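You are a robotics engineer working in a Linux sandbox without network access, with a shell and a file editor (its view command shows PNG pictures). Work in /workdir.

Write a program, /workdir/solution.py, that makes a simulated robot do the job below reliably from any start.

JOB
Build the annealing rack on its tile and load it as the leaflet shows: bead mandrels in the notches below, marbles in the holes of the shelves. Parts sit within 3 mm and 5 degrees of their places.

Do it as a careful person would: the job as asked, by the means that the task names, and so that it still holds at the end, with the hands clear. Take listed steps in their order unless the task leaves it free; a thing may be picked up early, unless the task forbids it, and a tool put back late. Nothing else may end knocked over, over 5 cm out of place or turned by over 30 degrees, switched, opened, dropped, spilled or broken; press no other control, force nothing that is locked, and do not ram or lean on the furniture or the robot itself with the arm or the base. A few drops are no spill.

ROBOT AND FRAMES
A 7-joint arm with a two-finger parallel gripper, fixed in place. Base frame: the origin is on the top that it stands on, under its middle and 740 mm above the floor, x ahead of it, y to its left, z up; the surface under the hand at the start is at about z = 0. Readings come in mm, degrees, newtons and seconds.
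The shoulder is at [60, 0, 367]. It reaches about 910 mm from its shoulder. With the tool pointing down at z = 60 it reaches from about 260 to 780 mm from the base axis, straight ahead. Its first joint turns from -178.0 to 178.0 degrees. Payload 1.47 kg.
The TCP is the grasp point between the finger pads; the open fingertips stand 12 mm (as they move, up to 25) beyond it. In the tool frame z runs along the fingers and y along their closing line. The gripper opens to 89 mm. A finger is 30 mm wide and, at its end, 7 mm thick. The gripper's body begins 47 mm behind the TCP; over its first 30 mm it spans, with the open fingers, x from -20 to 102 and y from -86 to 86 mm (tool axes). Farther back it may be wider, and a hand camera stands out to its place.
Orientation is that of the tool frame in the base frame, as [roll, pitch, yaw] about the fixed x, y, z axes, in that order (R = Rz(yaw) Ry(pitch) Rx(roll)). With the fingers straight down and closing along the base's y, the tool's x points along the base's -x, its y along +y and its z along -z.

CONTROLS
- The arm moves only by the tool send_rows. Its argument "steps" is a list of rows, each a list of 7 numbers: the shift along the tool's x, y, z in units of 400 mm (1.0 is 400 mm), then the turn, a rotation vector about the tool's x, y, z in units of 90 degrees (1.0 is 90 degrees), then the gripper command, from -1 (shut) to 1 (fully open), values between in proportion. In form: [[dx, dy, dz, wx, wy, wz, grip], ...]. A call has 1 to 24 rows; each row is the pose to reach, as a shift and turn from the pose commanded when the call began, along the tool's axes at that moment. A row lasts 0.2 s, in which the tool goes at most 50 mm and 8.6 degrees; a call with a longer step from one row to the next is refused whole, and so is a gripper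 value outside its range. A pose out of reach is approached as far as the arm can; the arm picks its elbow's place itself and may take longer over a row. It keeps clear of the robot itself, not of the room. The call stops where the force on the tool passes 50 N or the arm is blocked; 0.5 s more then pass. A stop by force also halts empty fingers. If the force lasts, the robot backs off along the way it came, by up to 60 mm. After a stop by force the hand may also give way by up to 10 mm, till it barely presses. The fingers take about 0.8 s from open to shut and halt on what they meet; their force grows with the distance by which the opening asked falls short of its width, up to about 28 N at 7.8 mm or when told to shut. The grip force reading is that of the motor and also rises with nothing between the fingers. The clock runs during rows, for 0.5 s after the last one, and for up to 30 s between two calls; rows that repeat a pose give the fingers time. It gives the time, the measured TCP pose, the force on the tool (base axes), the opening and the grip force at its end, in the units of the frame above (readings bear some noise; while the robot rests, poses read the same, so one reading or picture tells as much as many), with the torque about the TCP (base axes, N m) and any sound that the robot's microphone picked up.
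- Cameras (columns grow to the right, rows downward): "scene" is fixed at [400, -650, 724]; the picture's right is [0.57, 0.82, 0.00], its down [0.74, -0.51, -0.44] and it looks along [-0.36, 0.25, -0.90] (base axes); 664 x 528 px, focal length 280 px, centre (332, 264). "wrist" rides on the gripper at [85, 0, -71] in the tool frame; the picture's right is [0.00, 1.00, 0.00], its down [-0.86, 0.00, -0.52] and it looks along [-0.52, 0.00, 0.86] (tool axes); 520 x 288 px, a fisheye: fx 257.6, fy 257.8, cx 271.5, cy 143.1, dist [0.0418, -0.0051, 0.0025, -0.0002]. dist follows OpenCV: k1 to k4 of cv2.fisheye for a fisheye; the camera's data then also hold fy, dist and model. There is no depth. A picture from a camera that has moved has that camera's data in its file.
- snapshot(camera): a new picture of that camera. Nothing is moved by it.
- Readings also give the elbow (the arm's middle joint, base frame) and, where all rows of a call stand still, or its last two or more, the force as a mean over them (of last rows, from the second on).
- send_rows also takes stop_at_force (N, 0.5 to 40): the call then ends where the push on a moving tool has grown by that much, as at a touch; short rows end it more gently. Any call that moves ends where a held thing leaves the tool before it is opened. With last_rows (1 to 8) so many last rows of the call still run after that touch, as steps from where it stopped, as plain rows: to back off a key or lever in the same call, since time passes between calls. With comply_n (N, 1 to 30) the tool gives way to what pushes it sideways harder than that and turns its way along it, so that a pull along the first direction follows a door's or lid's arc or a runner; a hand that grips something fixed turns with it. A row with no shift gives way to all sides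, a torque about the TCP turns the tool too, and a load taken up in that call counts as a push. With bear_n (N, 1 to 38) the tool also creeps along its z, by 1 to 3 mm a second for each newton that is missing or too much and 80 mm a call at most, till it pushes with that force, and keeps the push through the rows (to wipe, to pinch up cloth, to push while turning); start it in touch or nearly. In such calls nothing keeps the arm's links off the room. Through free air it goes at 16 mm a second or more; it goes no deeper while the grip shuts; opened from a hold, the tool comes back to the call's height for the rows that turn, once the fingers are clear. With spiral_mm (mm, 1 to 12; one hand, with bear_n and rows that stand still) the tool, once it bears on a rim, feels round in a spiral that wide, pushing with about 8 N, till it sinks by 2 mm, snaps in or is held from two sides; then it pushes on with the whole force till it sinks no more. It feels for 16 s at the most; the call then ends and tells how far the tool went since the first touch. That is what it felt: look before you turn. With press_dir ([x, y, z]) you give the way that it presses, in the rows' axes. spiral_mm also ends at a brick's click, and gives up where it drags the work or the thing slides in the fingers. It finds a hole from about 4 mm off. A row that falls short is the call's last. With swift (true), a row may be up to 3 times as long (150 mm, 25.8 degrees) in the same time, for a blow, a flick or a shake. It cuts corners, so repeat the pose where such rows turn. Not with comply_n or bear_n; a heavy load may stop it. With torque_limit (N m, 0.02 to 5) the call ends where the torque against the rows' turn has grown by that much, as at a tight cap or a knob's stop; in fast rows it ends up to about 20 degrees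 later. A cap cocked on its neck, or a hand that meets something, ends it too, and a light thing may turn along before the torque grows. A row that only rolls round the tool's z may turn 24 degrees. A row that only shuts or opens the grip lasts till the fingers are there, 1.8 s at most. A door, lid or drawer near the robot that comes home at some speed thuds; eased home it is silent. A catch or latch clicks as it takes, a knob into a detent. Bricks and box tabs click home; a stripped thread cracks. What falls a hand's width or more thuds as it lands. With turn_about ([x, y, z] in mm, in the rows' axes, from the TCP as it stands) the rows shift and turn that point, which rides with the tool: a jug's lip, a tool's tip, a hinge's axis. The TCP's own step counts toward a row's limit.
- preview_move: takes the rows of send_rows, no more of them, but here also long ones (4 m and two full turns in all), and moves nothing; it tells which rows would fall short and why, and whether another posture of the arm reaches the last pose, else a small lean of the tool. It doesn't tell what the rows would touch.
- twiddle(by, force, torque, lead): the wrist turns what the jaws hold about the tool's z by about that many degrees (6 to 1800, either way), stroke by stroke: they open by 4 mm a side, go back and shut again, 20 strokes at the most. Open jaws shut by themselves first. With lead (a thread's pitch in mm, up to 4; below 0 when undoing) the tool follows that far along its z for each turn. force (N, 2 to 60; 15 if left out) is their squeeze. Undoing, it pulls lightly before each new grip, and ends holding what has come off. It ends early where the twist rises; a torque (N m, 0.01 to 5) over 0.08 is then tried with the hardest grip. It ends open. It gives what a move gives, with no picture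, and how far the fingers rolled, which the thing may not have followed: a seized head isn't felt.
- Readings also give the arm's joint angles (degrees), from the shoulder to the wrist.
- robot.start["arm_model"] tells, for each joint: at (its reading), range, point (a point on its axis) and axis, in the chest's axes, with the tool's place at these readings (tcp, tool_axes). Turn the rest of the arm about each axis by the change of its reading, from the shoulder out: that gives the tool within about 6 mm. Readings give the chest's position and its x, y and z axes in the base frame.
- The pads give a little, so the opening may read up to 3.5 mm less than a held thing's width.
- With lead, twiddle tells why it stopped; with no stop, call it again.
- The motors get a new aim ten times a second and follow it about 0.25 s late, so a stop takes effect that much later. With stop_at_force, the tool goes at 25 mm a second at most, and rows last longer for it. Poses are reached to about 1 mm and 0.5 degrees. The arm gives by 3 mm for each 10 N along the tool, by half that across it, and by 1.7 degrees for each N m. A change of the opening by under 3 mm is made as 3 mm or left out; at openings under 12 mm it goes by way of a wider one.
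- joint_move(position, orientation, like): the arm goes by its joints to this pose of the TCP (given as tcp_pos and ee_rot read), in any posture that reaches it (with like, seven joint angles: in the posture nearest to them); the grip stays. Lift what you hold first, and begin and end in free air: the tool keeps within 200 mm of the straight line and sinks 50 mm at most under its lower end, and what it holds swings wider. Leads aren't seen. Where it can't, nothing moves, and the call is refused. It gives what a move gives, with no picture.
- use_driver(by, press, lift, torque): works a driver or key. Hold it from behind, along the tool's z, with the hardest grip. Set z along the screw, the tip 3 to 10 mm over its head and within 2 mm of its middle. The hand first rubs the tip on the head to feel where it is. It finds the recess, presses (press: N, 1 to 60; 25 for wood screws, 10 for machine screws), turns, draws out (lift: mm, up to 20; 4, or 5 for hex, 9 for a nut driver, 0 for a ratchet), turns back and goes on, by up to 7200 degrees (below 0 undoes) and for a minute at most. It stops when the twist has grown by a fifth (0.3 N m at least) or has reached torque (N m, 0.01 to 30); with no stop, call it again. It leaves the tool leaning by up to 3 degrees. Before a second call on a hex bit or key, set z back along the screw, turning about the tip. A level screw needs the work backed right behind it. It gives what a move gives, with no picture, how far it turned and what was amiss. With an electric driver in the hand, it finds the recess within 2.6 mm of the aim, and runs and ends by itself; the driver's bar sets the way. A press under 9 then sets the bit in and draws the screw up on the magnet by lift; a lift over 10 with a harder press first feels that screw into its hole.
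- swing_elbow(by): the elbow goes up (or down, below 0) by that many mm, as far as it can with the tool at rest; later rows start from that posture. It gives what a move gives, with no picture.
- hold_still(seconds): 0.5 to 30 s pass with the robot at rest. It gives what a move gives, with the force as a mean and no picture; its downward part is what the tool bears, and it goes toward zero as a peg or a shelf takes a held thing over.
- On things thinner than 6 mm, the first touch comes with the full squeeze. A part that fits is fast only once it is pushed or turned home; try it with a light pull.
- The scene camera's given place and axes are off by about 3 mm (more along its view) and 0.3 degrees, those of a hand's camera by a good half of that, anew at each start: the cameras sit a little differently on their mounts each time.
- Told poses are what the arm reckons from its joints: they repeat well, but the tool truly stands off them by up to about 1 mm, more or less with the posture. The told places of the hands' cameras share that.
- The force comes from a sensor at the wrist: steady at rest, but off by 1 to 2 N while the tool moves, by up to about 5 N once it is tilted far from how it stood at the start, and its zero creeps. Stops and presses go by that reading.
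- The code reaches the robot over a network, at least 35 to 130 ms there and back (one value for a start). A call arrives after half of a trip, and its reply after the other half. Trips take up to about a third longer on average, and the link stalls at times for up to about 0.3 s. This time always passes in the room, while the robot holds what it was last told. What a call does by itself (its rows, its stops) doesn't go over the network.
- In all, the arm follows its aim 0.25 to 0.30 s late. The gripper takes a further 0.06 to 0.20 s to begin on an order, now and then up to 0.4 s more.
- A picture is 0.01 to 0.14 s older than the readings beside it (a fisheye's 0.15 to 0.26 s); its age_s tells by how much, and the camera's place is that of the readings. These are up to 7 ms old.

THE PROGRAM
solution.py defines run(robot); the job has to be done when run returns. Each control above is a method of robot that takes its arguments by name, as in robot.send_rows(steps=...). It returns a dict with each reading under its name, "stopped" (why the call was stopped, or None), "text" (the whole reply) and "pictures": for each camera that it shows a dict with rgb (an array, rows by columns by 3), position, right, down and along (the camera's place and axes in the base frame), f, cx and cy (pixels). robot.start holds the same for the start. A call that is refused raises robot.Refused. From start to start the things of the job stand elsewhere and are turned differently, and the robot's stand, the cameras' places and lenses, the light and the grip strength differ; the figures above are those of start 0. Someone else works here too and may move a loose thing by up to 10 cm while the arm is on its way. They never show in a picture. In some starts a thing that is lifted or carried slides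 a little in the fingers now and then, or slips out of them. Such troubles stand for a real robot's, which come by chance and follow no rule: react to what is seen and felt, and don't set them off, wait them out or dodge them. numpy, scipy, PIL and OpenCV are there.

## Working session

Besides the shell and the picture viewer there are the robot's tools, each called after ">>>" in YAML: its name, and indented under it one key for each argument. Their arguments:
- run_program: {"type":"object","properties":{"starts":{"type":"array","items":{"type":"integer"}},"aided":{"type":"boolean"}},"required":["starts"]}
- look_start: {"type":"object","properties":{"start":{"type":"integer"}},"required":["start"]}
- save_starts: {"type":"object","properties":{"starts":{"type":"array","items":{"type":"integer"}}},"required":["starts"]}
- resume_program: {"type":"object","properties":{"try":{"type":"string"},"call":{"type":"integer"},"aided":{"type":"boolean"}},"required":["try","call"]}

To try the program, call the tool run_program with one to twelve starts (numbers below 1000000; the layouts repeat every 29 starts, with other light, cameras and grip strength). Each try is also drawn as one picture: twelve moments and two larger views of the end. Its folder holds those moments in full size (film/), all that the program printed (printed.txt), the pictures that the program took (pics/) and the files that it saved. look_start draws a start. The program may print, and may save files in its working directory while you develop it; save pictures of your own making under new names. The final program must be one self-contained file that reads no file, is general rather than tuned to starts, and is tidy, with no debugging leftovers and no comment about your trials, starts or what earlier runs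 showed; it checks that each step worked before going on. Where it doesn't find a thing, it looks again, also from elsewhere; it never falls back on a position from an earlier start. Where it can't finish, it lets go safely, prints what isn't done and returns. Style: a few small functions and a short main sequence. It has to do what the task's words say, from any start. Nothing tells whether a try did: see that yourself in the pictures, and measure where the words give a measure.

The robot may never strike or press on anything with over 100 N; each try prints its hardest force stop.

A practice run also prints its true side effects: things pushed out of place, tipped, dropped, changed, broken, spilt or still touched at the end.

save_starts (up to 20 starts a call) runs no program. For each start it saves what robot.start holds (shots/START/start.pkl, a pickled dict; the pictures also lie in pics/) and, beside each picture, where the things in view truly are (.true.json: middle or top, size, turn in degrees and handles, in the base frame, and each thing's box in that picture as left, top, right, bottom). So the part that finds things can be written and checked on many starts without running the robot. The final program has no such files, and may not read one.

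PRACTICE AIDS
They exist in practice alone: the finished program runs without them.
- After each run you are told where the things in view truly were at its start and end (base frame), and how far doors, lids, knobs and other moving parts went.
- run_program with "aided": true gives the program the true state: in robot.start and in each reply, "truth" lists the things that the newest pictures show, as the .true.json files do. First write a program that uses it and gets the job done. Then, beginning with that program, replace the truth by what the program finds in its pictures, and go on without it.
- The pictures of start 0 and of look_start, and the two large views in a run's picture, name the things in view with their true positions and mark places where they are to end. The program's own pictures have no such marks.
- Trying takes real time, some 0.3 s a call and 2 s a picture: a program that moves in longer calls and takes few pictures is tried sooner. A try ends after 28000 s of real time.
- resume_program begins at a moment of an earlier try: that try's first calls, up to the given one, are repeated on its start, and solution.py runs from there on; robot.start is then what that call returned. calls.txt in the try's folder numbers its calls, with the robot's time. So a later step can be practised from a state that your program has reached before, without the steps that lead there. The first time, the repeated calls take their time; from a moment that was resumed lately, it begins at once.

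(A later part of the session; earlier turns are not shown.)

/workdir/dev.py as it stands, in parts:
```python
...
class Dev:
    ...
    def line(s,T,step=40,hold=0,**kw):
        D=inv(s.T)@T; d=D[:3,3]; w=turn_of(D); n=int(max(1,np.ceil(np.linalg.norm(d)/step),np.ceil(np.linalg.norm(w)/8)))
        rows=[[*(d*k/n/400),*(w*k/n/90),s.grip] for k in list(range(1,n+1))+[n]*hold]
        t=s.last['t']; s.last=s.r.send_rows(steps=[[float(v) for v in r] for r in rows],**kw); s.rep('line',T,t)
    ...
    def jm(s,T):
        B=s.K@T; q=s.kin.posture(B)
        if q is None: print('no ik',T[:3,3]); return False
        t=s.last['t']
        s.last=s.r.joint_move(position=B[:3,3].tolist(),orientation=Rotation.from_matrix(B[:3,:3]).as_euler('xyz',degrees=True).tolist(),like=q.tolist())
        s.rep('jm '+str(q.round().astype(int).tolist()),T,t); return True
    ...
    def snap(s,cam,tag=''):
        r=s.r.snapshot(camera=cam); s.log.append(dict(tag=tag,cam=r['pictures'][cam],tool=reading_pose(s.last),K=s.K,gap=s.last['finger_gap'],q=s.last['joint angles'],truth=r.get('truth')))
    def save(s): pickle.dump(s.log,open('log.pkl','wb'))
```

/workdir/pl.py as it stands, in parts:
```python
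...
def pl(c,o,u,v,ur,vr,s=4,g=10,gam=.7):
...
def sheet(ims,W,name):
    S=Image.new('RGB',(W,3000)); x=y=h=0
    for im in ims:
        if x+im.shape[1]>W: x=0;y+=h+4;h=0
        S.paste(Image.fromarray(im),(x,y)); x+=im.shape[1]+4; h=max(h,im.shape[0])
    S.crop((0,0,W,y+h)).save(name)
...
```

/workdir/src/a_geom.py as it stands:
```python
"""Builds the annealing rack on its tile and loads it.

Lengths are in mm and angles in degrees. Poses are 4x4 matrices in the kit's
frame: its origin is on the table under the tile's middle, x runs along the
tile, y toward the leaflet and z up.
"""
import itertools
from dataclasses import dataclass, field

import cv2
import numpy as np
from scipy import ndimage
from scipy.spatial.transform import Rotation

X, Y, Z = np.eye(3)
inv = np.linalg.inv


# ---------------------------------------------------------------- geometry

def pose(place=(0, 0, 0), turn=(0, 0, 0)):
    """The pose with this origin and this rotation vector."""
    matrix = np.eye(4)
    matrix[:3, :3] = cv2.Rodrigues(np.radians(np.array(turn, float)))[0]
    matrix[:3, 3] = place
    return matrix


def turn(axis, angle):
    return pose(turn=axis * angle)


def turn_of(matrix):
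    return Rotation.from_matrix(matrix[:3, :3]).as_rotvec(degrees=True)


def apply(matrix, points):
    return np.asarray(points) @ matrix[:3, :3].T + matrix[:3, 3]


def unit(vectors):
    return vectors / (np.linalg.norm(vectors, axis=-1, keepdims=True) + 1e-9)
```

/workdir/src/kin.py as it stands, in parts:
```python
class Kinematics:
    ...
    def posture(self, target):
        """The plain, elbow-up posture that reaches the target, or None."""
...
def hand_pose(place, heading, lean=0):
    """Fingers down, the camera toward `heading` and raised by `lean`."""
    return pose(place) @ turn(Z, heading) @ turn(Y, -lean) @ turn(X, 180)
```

>>> run_program:
  starts: [4]
  aided: true

```text
start 4: the program ran to its end; ended at 84 s after 61 calls; force stops 0; side effects: none; picture: runs/005_start4/film.png
truly, at the start (base frame, mm): notched mandrel rest middle [706.0, 257.0, 35.0], turned -90.0 degrees; narrow kiln shelf middle [768.0, 277.0, 32.0], turned -90.0 degrees; notched mandrel rest middle [274.0, 257.0, 35.0], turned -90.0 degrees; narrow kiln shelf middle [212.0, 277.0, 32.0], turned -90.0 degrees; kiln post middle [684.0, 453.0, 50.0], turned -99.0 degrees; sea swirl marble middle [656.0, 402.0, 37.0], turned 180.0 degrees; bead mandrel middle [560.0, 417.0, 33.0], turned 180.0 degrees; kiln post middle [321.0, 286.0, 50.0], turned -45.0 degrees; sea swirl marble middle [324.0, 402.0, 37.0], turned -180.0 degrees; bead mandrel middle [420.0, 417.0, 33.0], turned 180.0 degrees; kiln post middle [638.0, 258.0, 50.0], turned -130.0 degrees; sea swirl marble middle [656.0, 342.0, 37.0], turned 180.0 degrees; bead mandrel middle [560.0, 367.0, 33.0], turned 180.0 degrees; kiln post middle [547.0, 143.0, 50.0], turned 3.0 degrees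; sea swirl marble middle [324.0, 342.0, 37.0], turned -180.0 degrees; bead mandrel middle [420.0, 367.0, 33.0], turned 180.0 degrees
truly, at the end (base frame, mm): notched mandrel rest middle [706.0, 257.0, 35.0], turned -90.0 degrees; narrow kiln shelf middle [768.0, 277.0, 32.0], turned -90.0 degrees; notched mandrel rest middle [274.0, 257.0, 35.0], turned -90.0 degrees; narrow kiln shelf middle [212.0, 277.0, 32.0], turned -90.0 degrees; kiln post middle [684.0, 453.0, 50.0], turned -99.0 degrees; sea swirl marble middle [656.0, 402.0, 37.0], turned -180.0 degrees; bead mandrel middle [560.0, 417.0, 33.0], turned -180.0 degrees; kiln post middle [321.0, 286.0, 50.0], turned -44.0 degrees; sea swirl marble middle [324.0, 402.0, 37.0], turned -180.0 degrees; bead mandrel middle [420.0, 417.0, 33.0], turned -180.0 degrees; kiln post middle [638.0, 258.0, 50.0], turned -130.0 degrees; sea swirl marble middle [656.0, 342.0, 37.0], turned -180.0 degrees; bead mandrel middle [560.0, 367.0, 33.0], turned -180.0 degrees; kiln post middle [547.0, 143.0, 50.0], turned 3.0 degrees; sea swirl marble middle [324.0, 342.0, 37.0], turned -180.0 degrees; bead mandrel middle [420.0, 367.0, 33.0], turned -180.0 degrees
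he tool's z of: [280.0, -160.0] | chest position
line [ 0.  0. 65.] err [-1.1 -1.4  0.4] [-0.  -0.2  0. ] [28, 32, 1, 123, -2, 25, -60] None dt 0.8 [0.1, 0.0, 0.1]
jaw 0 0.0 22.7
line [ 0.  0. 38.] err [  0.2  -0.5 -16.2] [-0.  -0.2  0. ] [28, 33, 1, 123, -2, 24, -60] stopped in row 8: the force on the tool changed by as much as was asked; the commanded pose now lies on the row's line, as far along as the tool got dt 2.1 [-0.1, -0.2, 0.3]
0 [ 0.5 -0.2 54.2] t: 69.5 | tcp_pos: [489.5, 237.2, 54.2] | ee_rot: [180.0, 0.2, 90.0] | force: [-0.1, -0.2, 0.3] | torque: [0.03, -0.02, 0.0] | finger_gap: 0.0 | finger_force: 22.8 | joint angles: [27.6, 33.4, 1.2, 122.7, -2.0, 24.0, -59.5] | elbow: [240.8, 95.9, 583.0] | joints allow a turn about the tool's z of: [280.0, -160.0] | chest positio
line [  0.   0. 100.] err [-0.8 -0.5  0.2] [0.3 0.  0. ] [27, 26, 2, 124, -2, 30, -60] None dt 1.0 [-0.1, -0.2, 0.1]
line [ 0.5 -4.2 99.8] err [0.5 1.5 0.2] [0. 0. 0.] [27, 27, 2, 123, -2, 30, -60] None dt 0.8 [-0.2, -0.3, 0.1]
  held [ 0.5 -4.2 99.8] err [0.2 1.4 0.3] [0. 0. 0.] [27, 27, 2, 123, -2, 30, -60] None dt 72.3 [-0.2, -0.1, 0.2]
line [-0.9 -5.4 99.5] err [ 0.2 -1.  -0.1] [0. 0. 0.] [27, 27, 2, 123, -2, 30, -60] None dt 0.9 [0.0, -0.3, 0.2]
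  held [-0.9 -5.4 99.5] err [ 0.1 -0.9 -0.1] [0. 0. 0.] [27, 27, 2, 123, -2, 30, -60] None dt 74.2 [0.0, -0.4, 0.3]
line [-0.  -6.  99.6] err [-0.5 -0.   0. ] [0. 0. 0.] [27, 27, 2, 123, -2, 30, -60] None dt 0.8 [0.1, -0.2, 0.4]
  held [-0.  -6.  99.6] err [-0.5 -0.   0. ] [0. 0. 0.] [27, 27, 2, 123, -2, 30, -60] None dt 76.1 [0.1, -0.2, 0.3]
line [-0.  -5.8 99.6] err [0.8 0.1 0.1] [0. 0. 0.] [27, 27, 2, 123, -2, 30, -59] None dt 0.8 [-0.1, -0.2, 0.3]
  held [-0.  -5.8 99.6] err [ 0.7  0.1 -0. ] [0. 0. 0.] [27, 27, 2, 123, -2, 30, -59] None dt 78.0 [-0.1, -0.2, 0.1]
line [-0.1 -6.2 99.6] err [0.3 0.  0.1] [0. 0. 0.] [27, 27, 2, 123, -2, 30, -59] None dt 0.8 [0.0, -0.2, 0.2]
  held [-0.1 -6.2 99.6] err [0.3 0.  0.1] [0. 0. 0.] [27, 27, 2, 123, -2, 30, -59] None dt 79.8 [0.0, 0.0, -0.1]
line [-0.1 -6.  99.5] err [-0.6 -0.2  0.1] [0. 0. 0.] [27, 27, 2, 123, -2, 30, -60] None dt 0.8 [-0.1, 0.1, 0.1]
  held [-0.1 -6.  99.5] err [-0.5 -0.2  0.1] [0. 0. 0.] [27, 27, 2, 123, -2, 30, -60] None dt 81.7 [0.0, 0.0, 0.1]
line [ 0.1 -4.5 99.4] err [-0.3  1.  -0.1] [0. 0. 0.] [27, 27, 2, 123, -2, 30, -60] None dt 0.8 [-0.1, 0.0, 0.2]
  held [ 0.1 -4.5 99.4] err [-0.2  0.9 -0.1] [0. 0. 0.] [27, 27, 2, 123, -2, 30, -60] None dt 83.6 [0.1, 0.1, 0.1]
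```

```bash
cd /workdir; grep -v '^line\|held' runs/005_start4/printed.txt | cut -c1-150 | head -40; cat > g.py <<'E'
import pickle,numpy as np
from pl import *
L=pickle.load(open('runs/005_start4/log.pkl','rb'))
ims=[]
for l in L:
    if l['tag'] in('y89','y22','x'):
        T=l['tool']; ax=0 if l['tag']=='x' else 1
        v=T[:3,3]-l['cam']['position']; print(l['tag'],(T[:3,:3].T@v).round())
        if abs((T[:3,:3].T@v)[2])<200: ims.append(pl(l['cam'],T[:3,3],T[:3,ax],-T[:3,2],(-120,130),(-35,230),2.2,10,.6))
sheet(ims[:3],1700,'v/a.png')
E
python3 g.py
```

```text
[157.79987511 110.90262967 374.        ]
jaw 89 88.9 0.2
jm [27, -16, 2, 139, 40, 47, 93] [ 90. -40. 330.] err [0.5 0.3 0.2] [ 0.1 -0.  -0. ] [25, -16, 4, 139, 41, 47, 92] None dt 5.4 [0.0, -0.4, 0.4]
jm [27, -15, 1, 139, 40, 47, -87] [ 90. -40. 330.] err [-0.3 -0.2 -0.2] [-0. -0.  0.] [29, -16, 0, 139, 40, 47, -87] None dt 4.4 [0.2, -0.3, 0.3]
jaw 50 50.0 0.1
jm [27, -16, 2, 139, 40, 47, 93] [ 90. -40. 330.] err [ 0.3 -0.6 -0.4] [ 0.1 -0.1  0.1] [25, -16, 3, 139, 41, 48, 92] None dt 4.3 [0.1, -0.3, 0.4]
jaw 22 22.0 0.1
jm [27, -16, 2, 139, 40, 47, 93] [ 90. -40. 330.] err [ 0.5 -0.5 -0.2] [ 0.1 -0.1  0.1] [25, -16, 3, 139, 41, 48, 92] None dt 0.8 [0.2, -0.3, 0.4]
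jm [27, -15, 1, 139, 40, 47, -87] [ 90. -40. 330.] err [-0.4  0.5  0.3] [-0.   0.1 -0.3] [30, -15, -1, 139, 39, 47, -87] None dt 4.4 [0.2, -0.2, 0.1]
jaw 0 0.0 22.6
jm [27, -16, 2, 139, 40, 47, 93] [ 90. -40. 330.] err [0.1 0.  0. ] [0.2 0.2 0.1] [23, -16, 5, 139, 41, 48, 92] None dt 4.3 [0.3, -0.3, 0.3]
jaw 89 88.9 0.0
jm [51, 13, -1, 101, -20, 92, -126] [ 90. -40. 330.] err [0.2 0.1 0.1] [-0.1  0.1  0.3] [49, 13, 2, 101, -20, 92, -125] None dt 5.1 [-0.4, -0.2, -0.4]
jm [29, 20, 0, 124, 0, 37, -61] [  0.   0. 150.] err [-0.1 -0.6  0. ] [ 0.2 -0.1  0. ] [29, 20, 0, 124, 0, 37, -61] None dt 2.1 [0.1, -0.8, 0.3]
jaw 89 88.9 0.1
89 [-0.3  0.3 42.4] t: 44.3 | tcp_pos: [490.3, 236.7, 42.4] | ee_rot: [-179.9, -0.1, 90.0] | force: [0.0, -0.1, 0.2] | torque: [0.0, -0.01, 0.01] | fi
jaw 70 70.0 0.0
70 [-0.3 -0.1 48.8] t: 49.2 | tcp_pos: [490.3, 237.1, 48.8] | ee_rot: [180.0, 0.2, 90.0] | force: [0.0, -0.6, 1.9] | torque: [0.04, 0.02, 0.01] | fing
jaw 50 50.0 0.0
50 [-0.2  0.  52.9] t: 53.4 | tcp_pos: [490.2, 237.0, 52.9] | ee_rot: [-180.0, -0.3, 90.0] | force: [-0.4, 0.1, 0.7] | torque: [-0.03, -0.02, 0.0] | f
jaw 35 34.6 0.0
35 [-0.3  0.3 54.7] t: 57.6 | tcp_pos: [490.3, 236.7, 54.7] | ee_rot: [-180.0, 0.2, 90.0] | force: [0.0, -0.2, 0.3] | torque: [0.03, 0.0, 0.01] | fing
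jaw 22 22.0 0.0
22 [-0.7  0.  55.2] t: 61.7 | tcp_pos: [490.7, 237.0, 55.2] | ee_rot: [180.0, 0.2, 90.0] | force: [0.1, 0.1, 0.5] | torque: [-0.01, 0.0, 0.01] | finge
jaw 12 11.9 0.1
12 [ 0.2 -0.3 55.3] t: 65.5 | tcp_pos: [489.8, 237.3, 55.3] | ee_rot: [179.9, -0.3, 90.0] | force: [0.2, -0.1, 0.4] | torque: [0.02, 0.03, 0.0] | fing
jaw 0 0.0 22.7
0 [ 0.5 -0.2 54.2] t: 69.5 | tcp_pos: [489.5, 237.2, 54.2] | ee_rot: [180.0, 0.2, 90.0] | force: [-0.1, -0.2, 0.3] | torque: [0.03, -0.02, 0.0] | fing
y89 [314.   0.  80.]
y89 [-313.   -0.   80.]
y22 [314.  -1.  80.]
y22 [-314.   -1.   80.]
x [ -1. -66. 317.]
```

View /workdir/v/a.png

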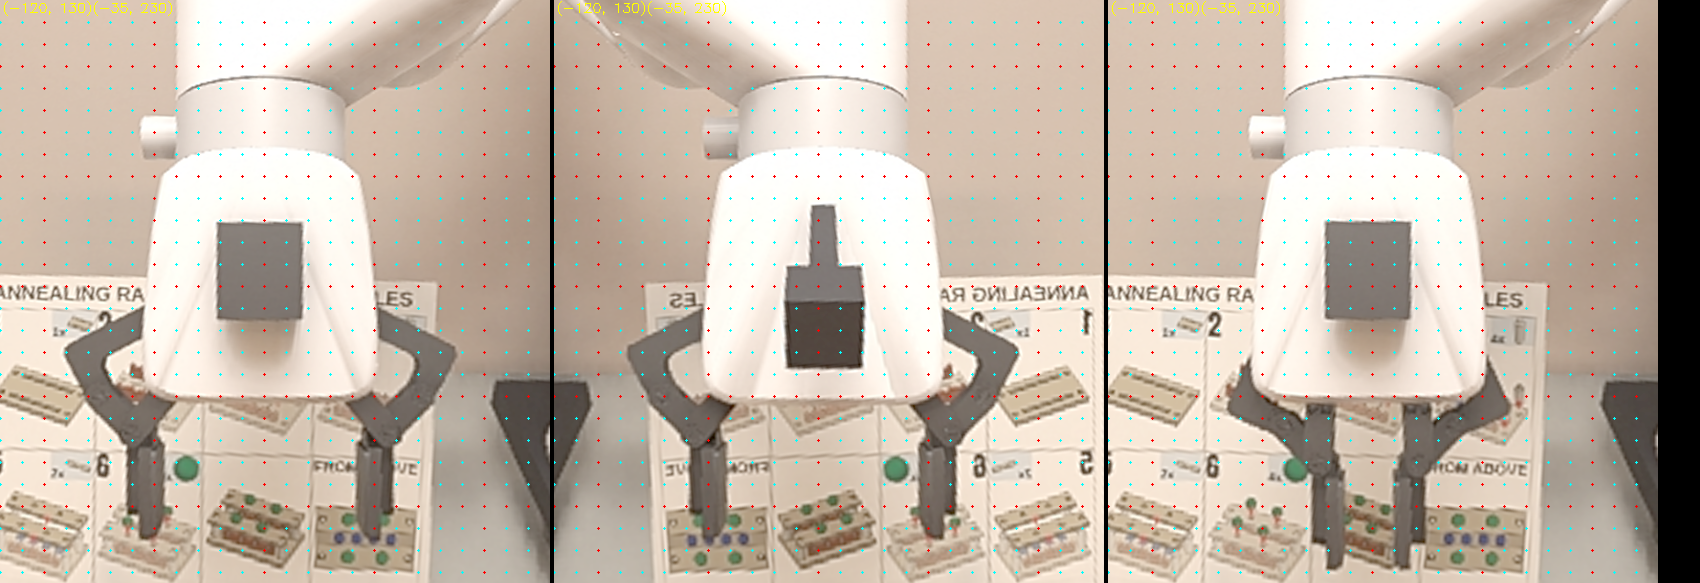

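```bash
cd /workdir; cat > g2.py <<'E'
import pickle,numpy as np
from scipy.spatial.transform import Rotation as Rot
L=[l for l in pickle.load(open('runs/004_start4/log.pkl','rb')) if l['cam'].get('model')=='fisheye']
for l in L[:13]:
    c=l['cam']; R=np.array([c['right'],c['down'],c['along']]).T
    print((l['R'].T@(c['position']-l['p'])).round(2),Rot.from_matrix(l['R'].T@R).as_euler('xyz',degrees=True).round(2),c['position'],c['age_s'])
for s in range(6):
    d=pickle.load(open(f'shots/{s}/start.pkl','rb')); c=d['pictures']['wrist']; R=np.array([c['right'],c['down'],c['along']]).T; Rt=Rot.from_euler('xyz',d['ee_rot'],degrees=True).as_matrix()
    print(s,(Rt.T@(c['position']-d['tcp_pos'])).round(2),Rot.from_matrix(Rt.T@R).as_euler('xyz',degrees=True).round(2),c['f'],c['cx'],c['cy'],c['rgb'].shape,np.round(np.array(d['arm_model']['tcp'])+d['chest position']-d['tcp_pos'],1))
E
python3 g2.py
```

```text
[ 85.27  -0.17 -71.09] [-3.115e+01 -4.000e-02  9.005e+01] [489.1 371.1 258.3] 0.22
[ 85.23  -0.11 -71.  ] [-3.121e+01  1.000e-02  9.002e+01] [490.1 341.4 157.2] 0.21
[ 85.18   0.45 -70.82] [-3.112e+01 -4.000e-02  9.005e+01] [386.5 236.9 157.6] 0.2
[ 85.2   -0.17 -70.73] [-3.119e+01 -5.000e-02  8.999e+01] [400.6 333.5 155.5] 0.2
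[ 8.522e+01  2.000e-02 -7.082e+01] [-3.117e+01 -6.000e-02  8.999e+01] [489.3 480.7 157.1] 0.214
[ 85.5   -0.12 -70.7 ] [-3.116e+01 -3.000e-02  9.006e+01] [419.7 482.6 150.8] 0.204
[ 85.09   0.18 -70.79] [-3.114e+01  2.000e-02  9.003e+01] [289.6 361.4 167.7] 0.194
[ 85.1    0.35 -70.7 ] [-3.112e+01 -7.000e-02  9.003e+01] [154.6 268.  200.7] 0.19
[ 85.5    0.17 -70.9 ] [-3.115e+01  3.000e-02  9.005e+01] [319.6 370.5 190.7] 0.2
[ 85.17   0.23 -70.86] [-3.110e+01  3.000e-02  9.002e+01] [189.4 257.8 200.9] 0.19
[ 84.98   0.23 -70.65] [-3.112e+01  2.000e-02  9.005e+01] [238.2 371.5 170.4] 0.204
[ 8.523e+01 -3.000e-02 -7.075e+01] [-3.120e+01 -2.000e-02  9.003e+01] [489.3 223.1 290.5] 0.191
[ 85.75  -0.33 -70.8 ] [-3.121e+01  1.000e-02  9.004e+01] [398.9 441.  400.7] 0.191
0 [ 85.2   -0.35 -70.8 ] [-31.11   0.    89.89] 257.6 271.5 143.1 (288, 520, 3) [0.4 0.  0.1]
1 [ 85.2    0.15 -70.7 ] [-3.113e+01 -7.000e-02  9.006e+01] 257.6 271.5 143.1 (288, 520, 3) [0.2 0.1 0.3]
2 [ 8.542e+01  7.000e-02 -7.065e+01] [-3.117e+01 -1.000e-02  9.001e+01] 257.6 271.5 143.1 (288, 520, 3) [ 0.  -0.3 -0.2]
3 [ 85.    0.1 -70.5] [-31.11  -0.13  89.92] 257.6 271.5 143.1 (288, 520, 3) [-0.   0.  -0.1]
4 [ 85.1    0.15 -70.6 ] [-3.113e+01 -9.000e-02  9.007e+01] 257.6 271.5 143.1 (288, 520, 3) [0.2 0.  0. ]
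5 [ 85.2   -0.25 -70.6 ] [-3.106e+01 -3.000e-02  8.997e+01] 257.6 271.5 143.1 (288, 520, 3) [ 0.  -0.4  0.2]
```

```bash
cd /workdir; cat src/a_geom.py src/kin.py dev.py > solution.py; cat >> solution.py <<'E'
def run(robot):
    a=Dev(robot)
    T=a.T.copy(); T[2,3]=400; a.line(T)
    a.jm(hand_pose((0,0,150),-90)); a.jm(hand_pose((0,0,80),-90,15))
    def st(d,hold=1):
        a.last=robot.send_rows(steps=[[d[0]/400,d[1]/400,d[2]/400,0,0,0,1]]*(1+hold))
    st((0,0,0)); T0=a.T.copy(); c=np.zeros(3)
    for d in [(0,0,0)]+[(.3,0,0)]*8+[(-.3,0,0)]*6+[(0,.3,0)]*6+[(0,0,3)]*4+[(0,0,-3)]*4+[(0,0,0)]*2:
        st(d); c+=d; a.snap('wrist'); cam=a.log[-1]['cam']
        print(c.round(1),'read',((inv(T0)@a.T)[:3,3]-c).round(1),'cam',(apply(inv(a.K@T0),cam['position'])-[85.2,0,-70.8]-c).round(1),a.last['joint angles'],a.last['ee_rot'])
    a.save()
E
cat > run.sh <<'E'
ls -d /workdir/runs/* | tail -${1:-1}
E
```

```text
(no output)
```

>>> run_program:
  starts: [4]
  aided: true

```text
start 4: the program ran to its end; ended at 39 s after 66 calls; force stops 0; side effects: none; picture: runs/006_start4/film.png
truly, at the start (base frame, mm): notched mandrel rest middle [706.0, 257.0, 35.0], turned -90.0 degrees; narrow kiln shelf middle [768.0, 277.0, 32.0], turned -90.0 degrees; notched mandrel rest middle [274.0, 257.0, 35.0], turned -90.0 degrees; narrow kiln shelf middle [212.0, 277.0, 32.0], turned -90.0 degrees; kiln post middle [684.0, 453.0, 50.0], turned -99.0 degrees; sea swirl marble middle [656.0, 402.0, 37.0], turned 180.0 degrees; bead mandrel middle [560.0, 417.0, 33.0], turned 180.0 degrees; kiln post middle [321.0, 286.0, 50.0], turned -45.0 degrees; sea swirl marble middle [324.0, 402.0, 37.0], turned -180.0 degrees; bead mandrel middle [420.0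, 417.0, 33.0], turned 180.0 degrees; kiln post middle [638.0, 258.0, 50.0], turned -130.0 degrees; sea swirl marble middle [656.0, 342.0, 37.0], turned 180.0 degrees; bead mandrel middle [560.0, 367.0, 33.0], turned 180.0 degrees; kiln post middle [547.0, 143.0, 50.0], turned 3.0 degrees; sea swirl marble middle [324.0, 342.0, 37.0], turned -180.0 degrees; bead mandrel middle [420.0, 367.0, 33.0], turned 180.0 degrees
truly, at the end (base frame, mm): notched mandrel rest middle [706.0, 257.0, 35.0], turned -90.0 degrees; narrow kiln shelf middle [768.0, 277.0, 32.0], turned -90.0 degrees; notched mandrel rest middle [274.0, 257.0, 35.0], turned -90.0 degrees; narrow kiln shelf middle [212.0, 277.0, 32.0], turned -90.0 degrees; kiln post middle [684.0, 453.0, 50.0], turned -99.0 degrees; sea swirl marble middle [656.0, 402.0, 37.0], turned 180.0 degrees; bead mandrel middle [560.0, 417.0, 33.0], turned 180.0 degrees; kiln post middle [321.0, 286.0, 50.0], turned -45.0 degrees; sea swirl marble middle [324.0, 402.0, 37.0], turned -180.0 degrees; bead mandrel middle [420.0, 417.0, 33.0], turned 180.0 degrees; kiln post middle [638.0, 258.0, 50.0], turned -130.0 degrees; sea swirl marble middle [656.0, 342.0, 37.0], turned 180.0 degrees; bead mandrel middle [560.0, 367.0, 33.0], turned 180.0 degrees; kiln post middle [547.0, 143.0, 50.0], turned 3.0 degrees; sea swirl marble middle [324.0, 342.0, 37.0], turned -180.0 degrees; bead mandrel middle [420.0, 367.0, 33.0], turned 180.0 degrees
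1 0.7] [22.2, 28.5, 5.0, 127.1, 32.9, 20.9, -94.2] [-179.9, -15.1, 90.1]
[1.5 0.  0. ] read [0.2 0.1 0.8] cam [0.5 0.1 0.7] [22.2, 28.5, 5.0, 127.1, 32.9, 20.9, -94.2] [-179.9, -15.1, 90.1]
[1.2 0.  0. ] read [0.5 0.1 0.8] cam [0.8 0.1 0.7] [22.2, 28.5, 5.0, 127.1, 32.9, 20.9, -94.2] [-179.9, -15.1, 90.1]
[0.9 0.  0. ] read [ 0.  -0.1  0.4] cam [-0.2 -0.1  0.7] [22.0, 28.4, 5.0, 127.3, 33.0, 20.9, -94.4] [-179.9, -15.1, 90.1]
[0.6 0.  0. ] read [ 0.3 -0.1  0.5] cam [ 0.1 -0.1  0.8] [22.0, 28.4, 5.0, 127.3, 33.0, 20.9, -94.4] [-179.9, -15.1, 90.1]
[0.6 0.3 0. ] read [ 0.3 -0.4  0.5] cam [ 0.1 -0.4  0.8] [22.0, 28.4, 5.0, 127.3, 33.0, 20.9, -94.4] [-179.9, -15.1, 90.1]
[0.6 0.6 0. ] read [ 0.3 -0.7  0.5] cam [ 0.1 -0.7  0.8] [22.0, 28.4, 5.0, 127.3, 33.0, 20.9, -94.4] [-179.9, -15.1, 90.1]
[0.6 0.9 0. ] read [-0.   0.   0.5] cam [0.1 0.1 0.7] [22.0, 28.5, 5.0, 127.1, 32.9, 21.0, -94.4] [-179.9, -15.1, 90.1]
[0.6 1.2 0. ] read [ 0.1 -0.3  0.4] cam [ 0.3 -0.2  0.6] [22.0, 28.5, 5.0, 127.1, 32.9, 21.0, -94.4] [-179.9, -15.1, 90.1]
[0.6 1.5 0. ] read [ 0.1 -0.6  0.4] cam [ 0.3 -0.5  0.6] [22.0, 28.5, 5.0, 127.1, 32.9, 21.0, -94.4] [-179.9, -15.1, 90.1]
[0.6 1.8 0. ] read [-0.1  0.2  0.3] cam [0.  0.1 0.7] [22.0, 28.6, 4.9, 126.9, 32.8, 21.1, -94.3] [-179.9, -15.1, 90.1]
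[0.6 1.8 3. ] read [0.1 0.5 0.8] cam [0.1 0.4 1.2] [21.9, 29.2, 5.1, 126.6, 33.0, 20.7, -94.5] [-179.9, -15.1, 90.1]
[0.6 1.8 6. ] read [-0.   0.2  0.4] cam [-0.1 -0.1  0.7] [21.8, 29.6, 5.3, 126.6, 33.1, 20.3, -94.6] [-179.9, -15.1, 90.1]
[0.6 1.8 9. ] read [0.1 0.5 0.8] cam [0.4 0.5 0.9] [21.8, 30.2, 5.5, 126.3, 33.2, 20.0, -94.7] [-179.9, -15.1, 90.1]
[ 0.6  1.8 12. ] read [ 0.7 -0.3  1.1] cam [ 0.7 -0.3  1.1] [21.8, 30.7, 5.8, 126.2, 33.4, 19.5, -94.8] [-179.9, -15.1, 90.1]
[0.6 1.8 9. ] read [0.1 0.4 0.4] cam [0.1 0.2 0.6] [21.7, 30.2, 5.5, 126.3, 33.1, 20.0, -94.7] [-179.9, -15.1, 90.1]
[0.6 1.8 6. ] read [-0.3  0.   0.3] cam [-0.3  0.   0.5] [21.7, 29.6, 5.4, 126.6, 33.0, 20.3, -94.5] [-179.9, -15.1, 90.1]
[0.6 1.8 3. ] read [-0.6 -0.3  0.8] cam [-0.4 -0.3  0.8] [21.7, 29.1, 5.3, 126.8, 32.8, 20.6, -94.4] [-179.9, -15.1, 90.1]
[0.6 1.8 0. ] read [ 0.5 -0.2  0.6] cam [ 0.5 -0.2  1. ] [21.8, 28.6, 5.1, 127.0, 32.6, 21.0, -94.1] [-179.9, -15.1, 90.1]
[0.6 1.8 0. ] read [ 0.5 -0.2  0.7] cam [ 0.5 -0.2  1. ] [21.8, 28.6, 5.2, 126.9, 32.6, 21.0, -94.1] [-179.9, -15.1, 90.1]
[0.6 1.8 0. ] read [ 0.5 -0.2  0.7] cam [ 0.5 -0.2  1. ] [21.8, 28.6, 5.2, 126.9, 32.6, 21.0, -94.1] [-179.9, -15.1, 90.1]
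```

```bash
cd /workdir; D=$(sh run.sh); head -24 $D/printed.txt | tail -21; python3 - <<E
import pickle,numpy as np,cv2
L=pickle.load(open('$D/log.pkl','rb'))
g=[cv2.GaussianBlur(l['cam']['rgb'].astype(np.float32).mean(2),(0,0),1)[10:170,100:440] for l in L]
for i in range(1,21):
    w=np.eye(2,3,dtype=np.float32); _,w=cv2.findTransformECC(g[0],g[i],w,cv2.MOTION_EUCLIDEAN); print(i,((w@[170,100,1]-[170,100])*.55).round(2),end='; ')
E
```

```text
[0. 0. 0.] read [-0.   0.   0.1] cam [-0.  -0.1  0.4] [22.0, 28.3, 5.0, 127.4, 33.0, 20.9, -94.5] [-179.9, -15.1, 90.1]
[0.3 0.  0. ] read [-0.3  0.   0. ] cam [-0.3 -0.1  0.4] [22.0, 28.3, 5.0, 127.4, 33.0, 20.9, -94.5] [-179.9, -15.1, 90.1]
[0.6 0.  0. ] read [0.3 0.1 0.5] cam [0.4 0.1 0.7] [22.1, 28.4, 5.0, 127.2, 33.0, 20.9, -94.4] [-179.9, -15.1, 90.1]
[0.9 0.  0. ] read [0.  0.1 0.5] cam [0.2 0.1 0.6] [22.1, 28.4, 5.0, 127.2, 33.0, 20.9, -94.4] [-179.9, -15.1, 90.1]
[1.2 0.  0. ] read [-0.3  0.1  0.5] cam [-0.1  0.1  0.6] [22.1, 28.4, 5.0, 127.2, 33.0, 20.9, -94.4] [-179.9, -15.1, 90.1]
[1.5 0.  0. ] read [0.1 0.1 0.9] cam [0.5 0.1 0.7] [22.2, 28.5, 5.0, 127.1, 32.9, 20.9, -94.2] [-179.9, -15.1, 90.1]
[1.8 0.  0. ] read [-0.1  0.1  0.8] cam [0.2 0.1 0.6] [22.2, 28.5, 5.0, 127.1, 32.9, 20.9, -94.2] [-179.9, -15.1, 90.1]
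[2.1 0.  0. ] read [-0.4  0.1  0.8] cam [-0.1  0.1  0.7] [22.2, 28.5, 5.0, 127.1, 32.9, 20.9, -94.2] [-179.9, -15.1, 90.1]
[2.4 0.  0. ] read [-0.7  0.1  0.8] cam [-0.4  0.1  0.7] [22.2, 28.5, 5.0, 127.1, 32.9, 20.9, -94.2] [-179.9, -15.1, 90.1]
[2.1 0.  0. ] read [-0.4  0.1  0.8] cam [-0.1  0.1  0.7] [22.2, 28.5, 5.0, 127.1, 32.9, 20.9, -94.2] [-179.9, -15.1, 90.1]
[1.8 0.  0. ] read [-0.1  0.1  0.8] cam [0.2 0.1 0.7] [22.2, 28.5, 5.0, 127.1, 32.9, 20.9, -94.2] [-179.9, -15.1, 90.1]
[1.5 0.  0. ] read [0.2 0.1 0.8] cam [0.5 0.1 0.7] [22.2, 28.5, 5.0, 127.1, 32.9, 20.9, -94.2] [-179.9, -15.1, 90.1]
[1.2 0.  0. ] read [0.5 0.1 0.8] cam [0.8 0.1 0.7] [22.2, 28.5, 5.0, 127.1, 32.9, 20.9, -94.2] [-179.9, -15.1, 90.1]
[0.9 0.  0. ] read [ 0.  -0.1  0.4] cam [-0.2 -0.1  0.7] [22.0, 28.4, 5.0, 127.3, 33.0, 20.9, -94.4] [-179.9, -15.1, 90.1]
[0.6 0.  0. ] read [ 0.3 -0.1  0.5] cam [ 0.1 -0.1  0.8] [22.0, 28.4, 5.0, 127.3, 33.0, 20.9, -94.4] [-179.9, -15.1, 90.1]
[0.6 0.3 0. ] read [ 0.3 -0.4  0.5] cam [ 0.1 -0.4  0.8] [22.0, 28.4, 5.0, 127.3, 33.0, 20.9, -94.4] [-179.9, -15.1, 90.1]
[0.6 0.6 0. ] read [ 0.3 -0.7  0.5] cam [ 0.1 -0.7  0.8] [22.0, 28.4, 5.0, 127.3, 33.0, 20.9, -94.4] [-179.9, -15.1, 90.1]
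[0.6 0.9 0. ] read [-0.   0.   0.5] cam [0.1 0.1 0.7] [22.0, 28.5, 5.0, 127.1, 32.9, 21.0, -94.4] [-179.9, -15.1, 90.1]
[0.6 1.2 0. ] read [ 0.1 -0.3  0.4] cam [ 0.3 -0.2  0.6] [22.0, 28.5, 5.0, 127.1, 32.9, 21.0, -94.4] [-179.9, -15.1, 90.1]
[0.6 1.5 0. ] read [ 0.1 -0.6  0.4] cam [ 0.3 -0.5  0.6] [22.0, 28.5, 5.0, 127.1, 32.9, 21.0, -94.4] [-179.9, -15.1, 90.1]
[0.6 1.8 0. ] read [-0.1  0.2  0.3] cam [0.  0.1 0.7] [22.0, 28.6, 4.9, 126.9, 32.8, 21.1, -94.3] [-179.9, -15.1, 90.1]
1 [-0.01  0.01]; 2 [-0.13  0.9 ]; 3 [-0.13  0.9 ]; 4 [-0.13  0.89]; 5 [-0.24  1.85]; 6 [-0.25  1.85]; 7 [-0.24  1.85]; 8 [-0.23  1.85]; 9 [-0.24  1.85]; 10 [-0.23  1.85]; 11 [-0.24  1.85]; 12 [-0.24  1.84]; 13 [-0.12  0.92]; 14 [-0.09  0.9 ]; 15 [-0.12  0.91]; 16 [-0.11  0.92]; 17 [-0.89  0.67]; 18 [-0.83  0.76]; 19 [-0.84  0.77]; 20 [-1.62  0.53]; 
```

```bash
cd /workdir
python3 - <<'E'
import pickle,numpy as np
from pl import *
ims=[]
for s in (4,5,2,1):
    c=pickle.load(open(f'shots/{s}/start.pkl','rb'))['pictures']['scene']
    ims.append(pl(c,[0,0,100],X,Y,(-220,260),(-220,220),.9,10,.45))
sheet(ims,1760,'v/a.png')
E
```

```text
(no output)
```

View /workdir/v/a.png

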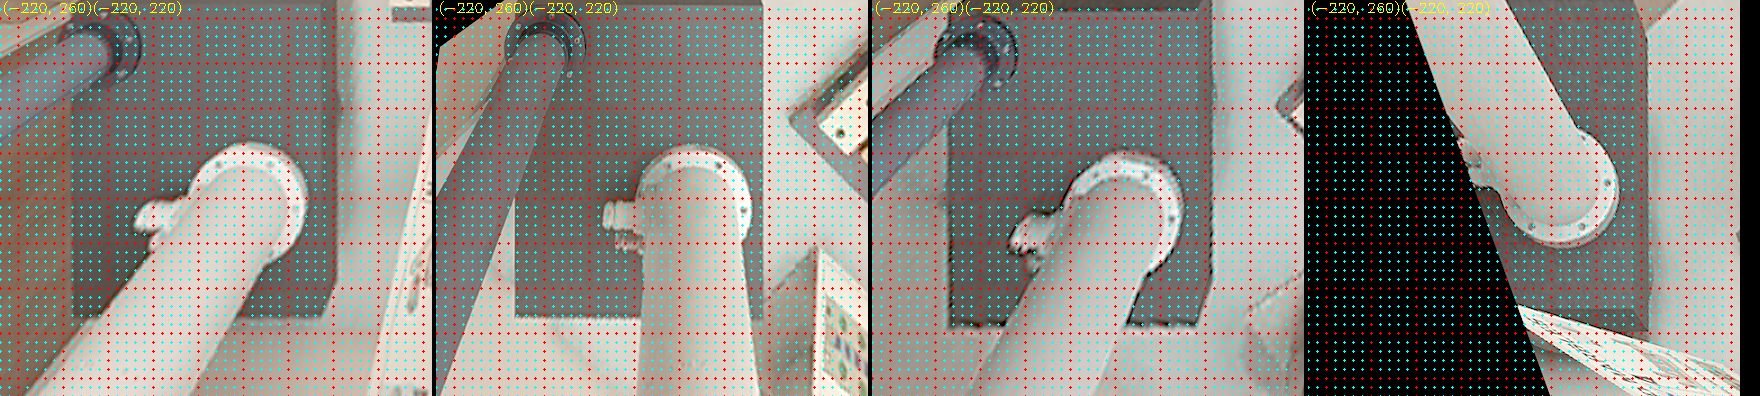

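```bash
cd /workdir; cat src/a_geom.py src/kin.py dev.py > solution.py; cat >> solution.py <<'E'
def run(robot):
    import builtins,io
    out=open('dev.txt','w'); globals()['print']=lambda *a:builtins.print(*a,file=out,flush=True)
    a=Dev(robot)
    T=a.T.copy(); T[2,3]=400; a.line(T)
    def look(eye,opts,tag):
        for h,l in opts:
            T=hand_pose(eye,h,l)@pose((-85,0,71)); q=a.kin.posture(a.K@T)
            if q is None or q[3]>160: continue
            try: a.jm(T)
            except robot.Refused as e: print(e); continue
            a.line(a.T); a.snap('wrist',tag); return
    first=True
    for x,y,h in ((190,-160,-90),(0,-160,-90),(-190,-160,-90),(-190,80,90),(0,80,90),(190,80,90)):
        if first: a.jm(hand_pose((0,-80,380),-90)); first=False
        look((x,y,300),[(h,25),(-h,25),(0,25),(180,25)],'survey')
    for t in robot.start['truth']:
        p=apply(inv(a.K),t['centre'])
        if t['tilt']>5: look((p[0],p[1]-10,235),[(90,31),(180,31),(0,31)],'close')
    a.snap('scene','scene')
    a.save()
E
```

```text
(no output)
```

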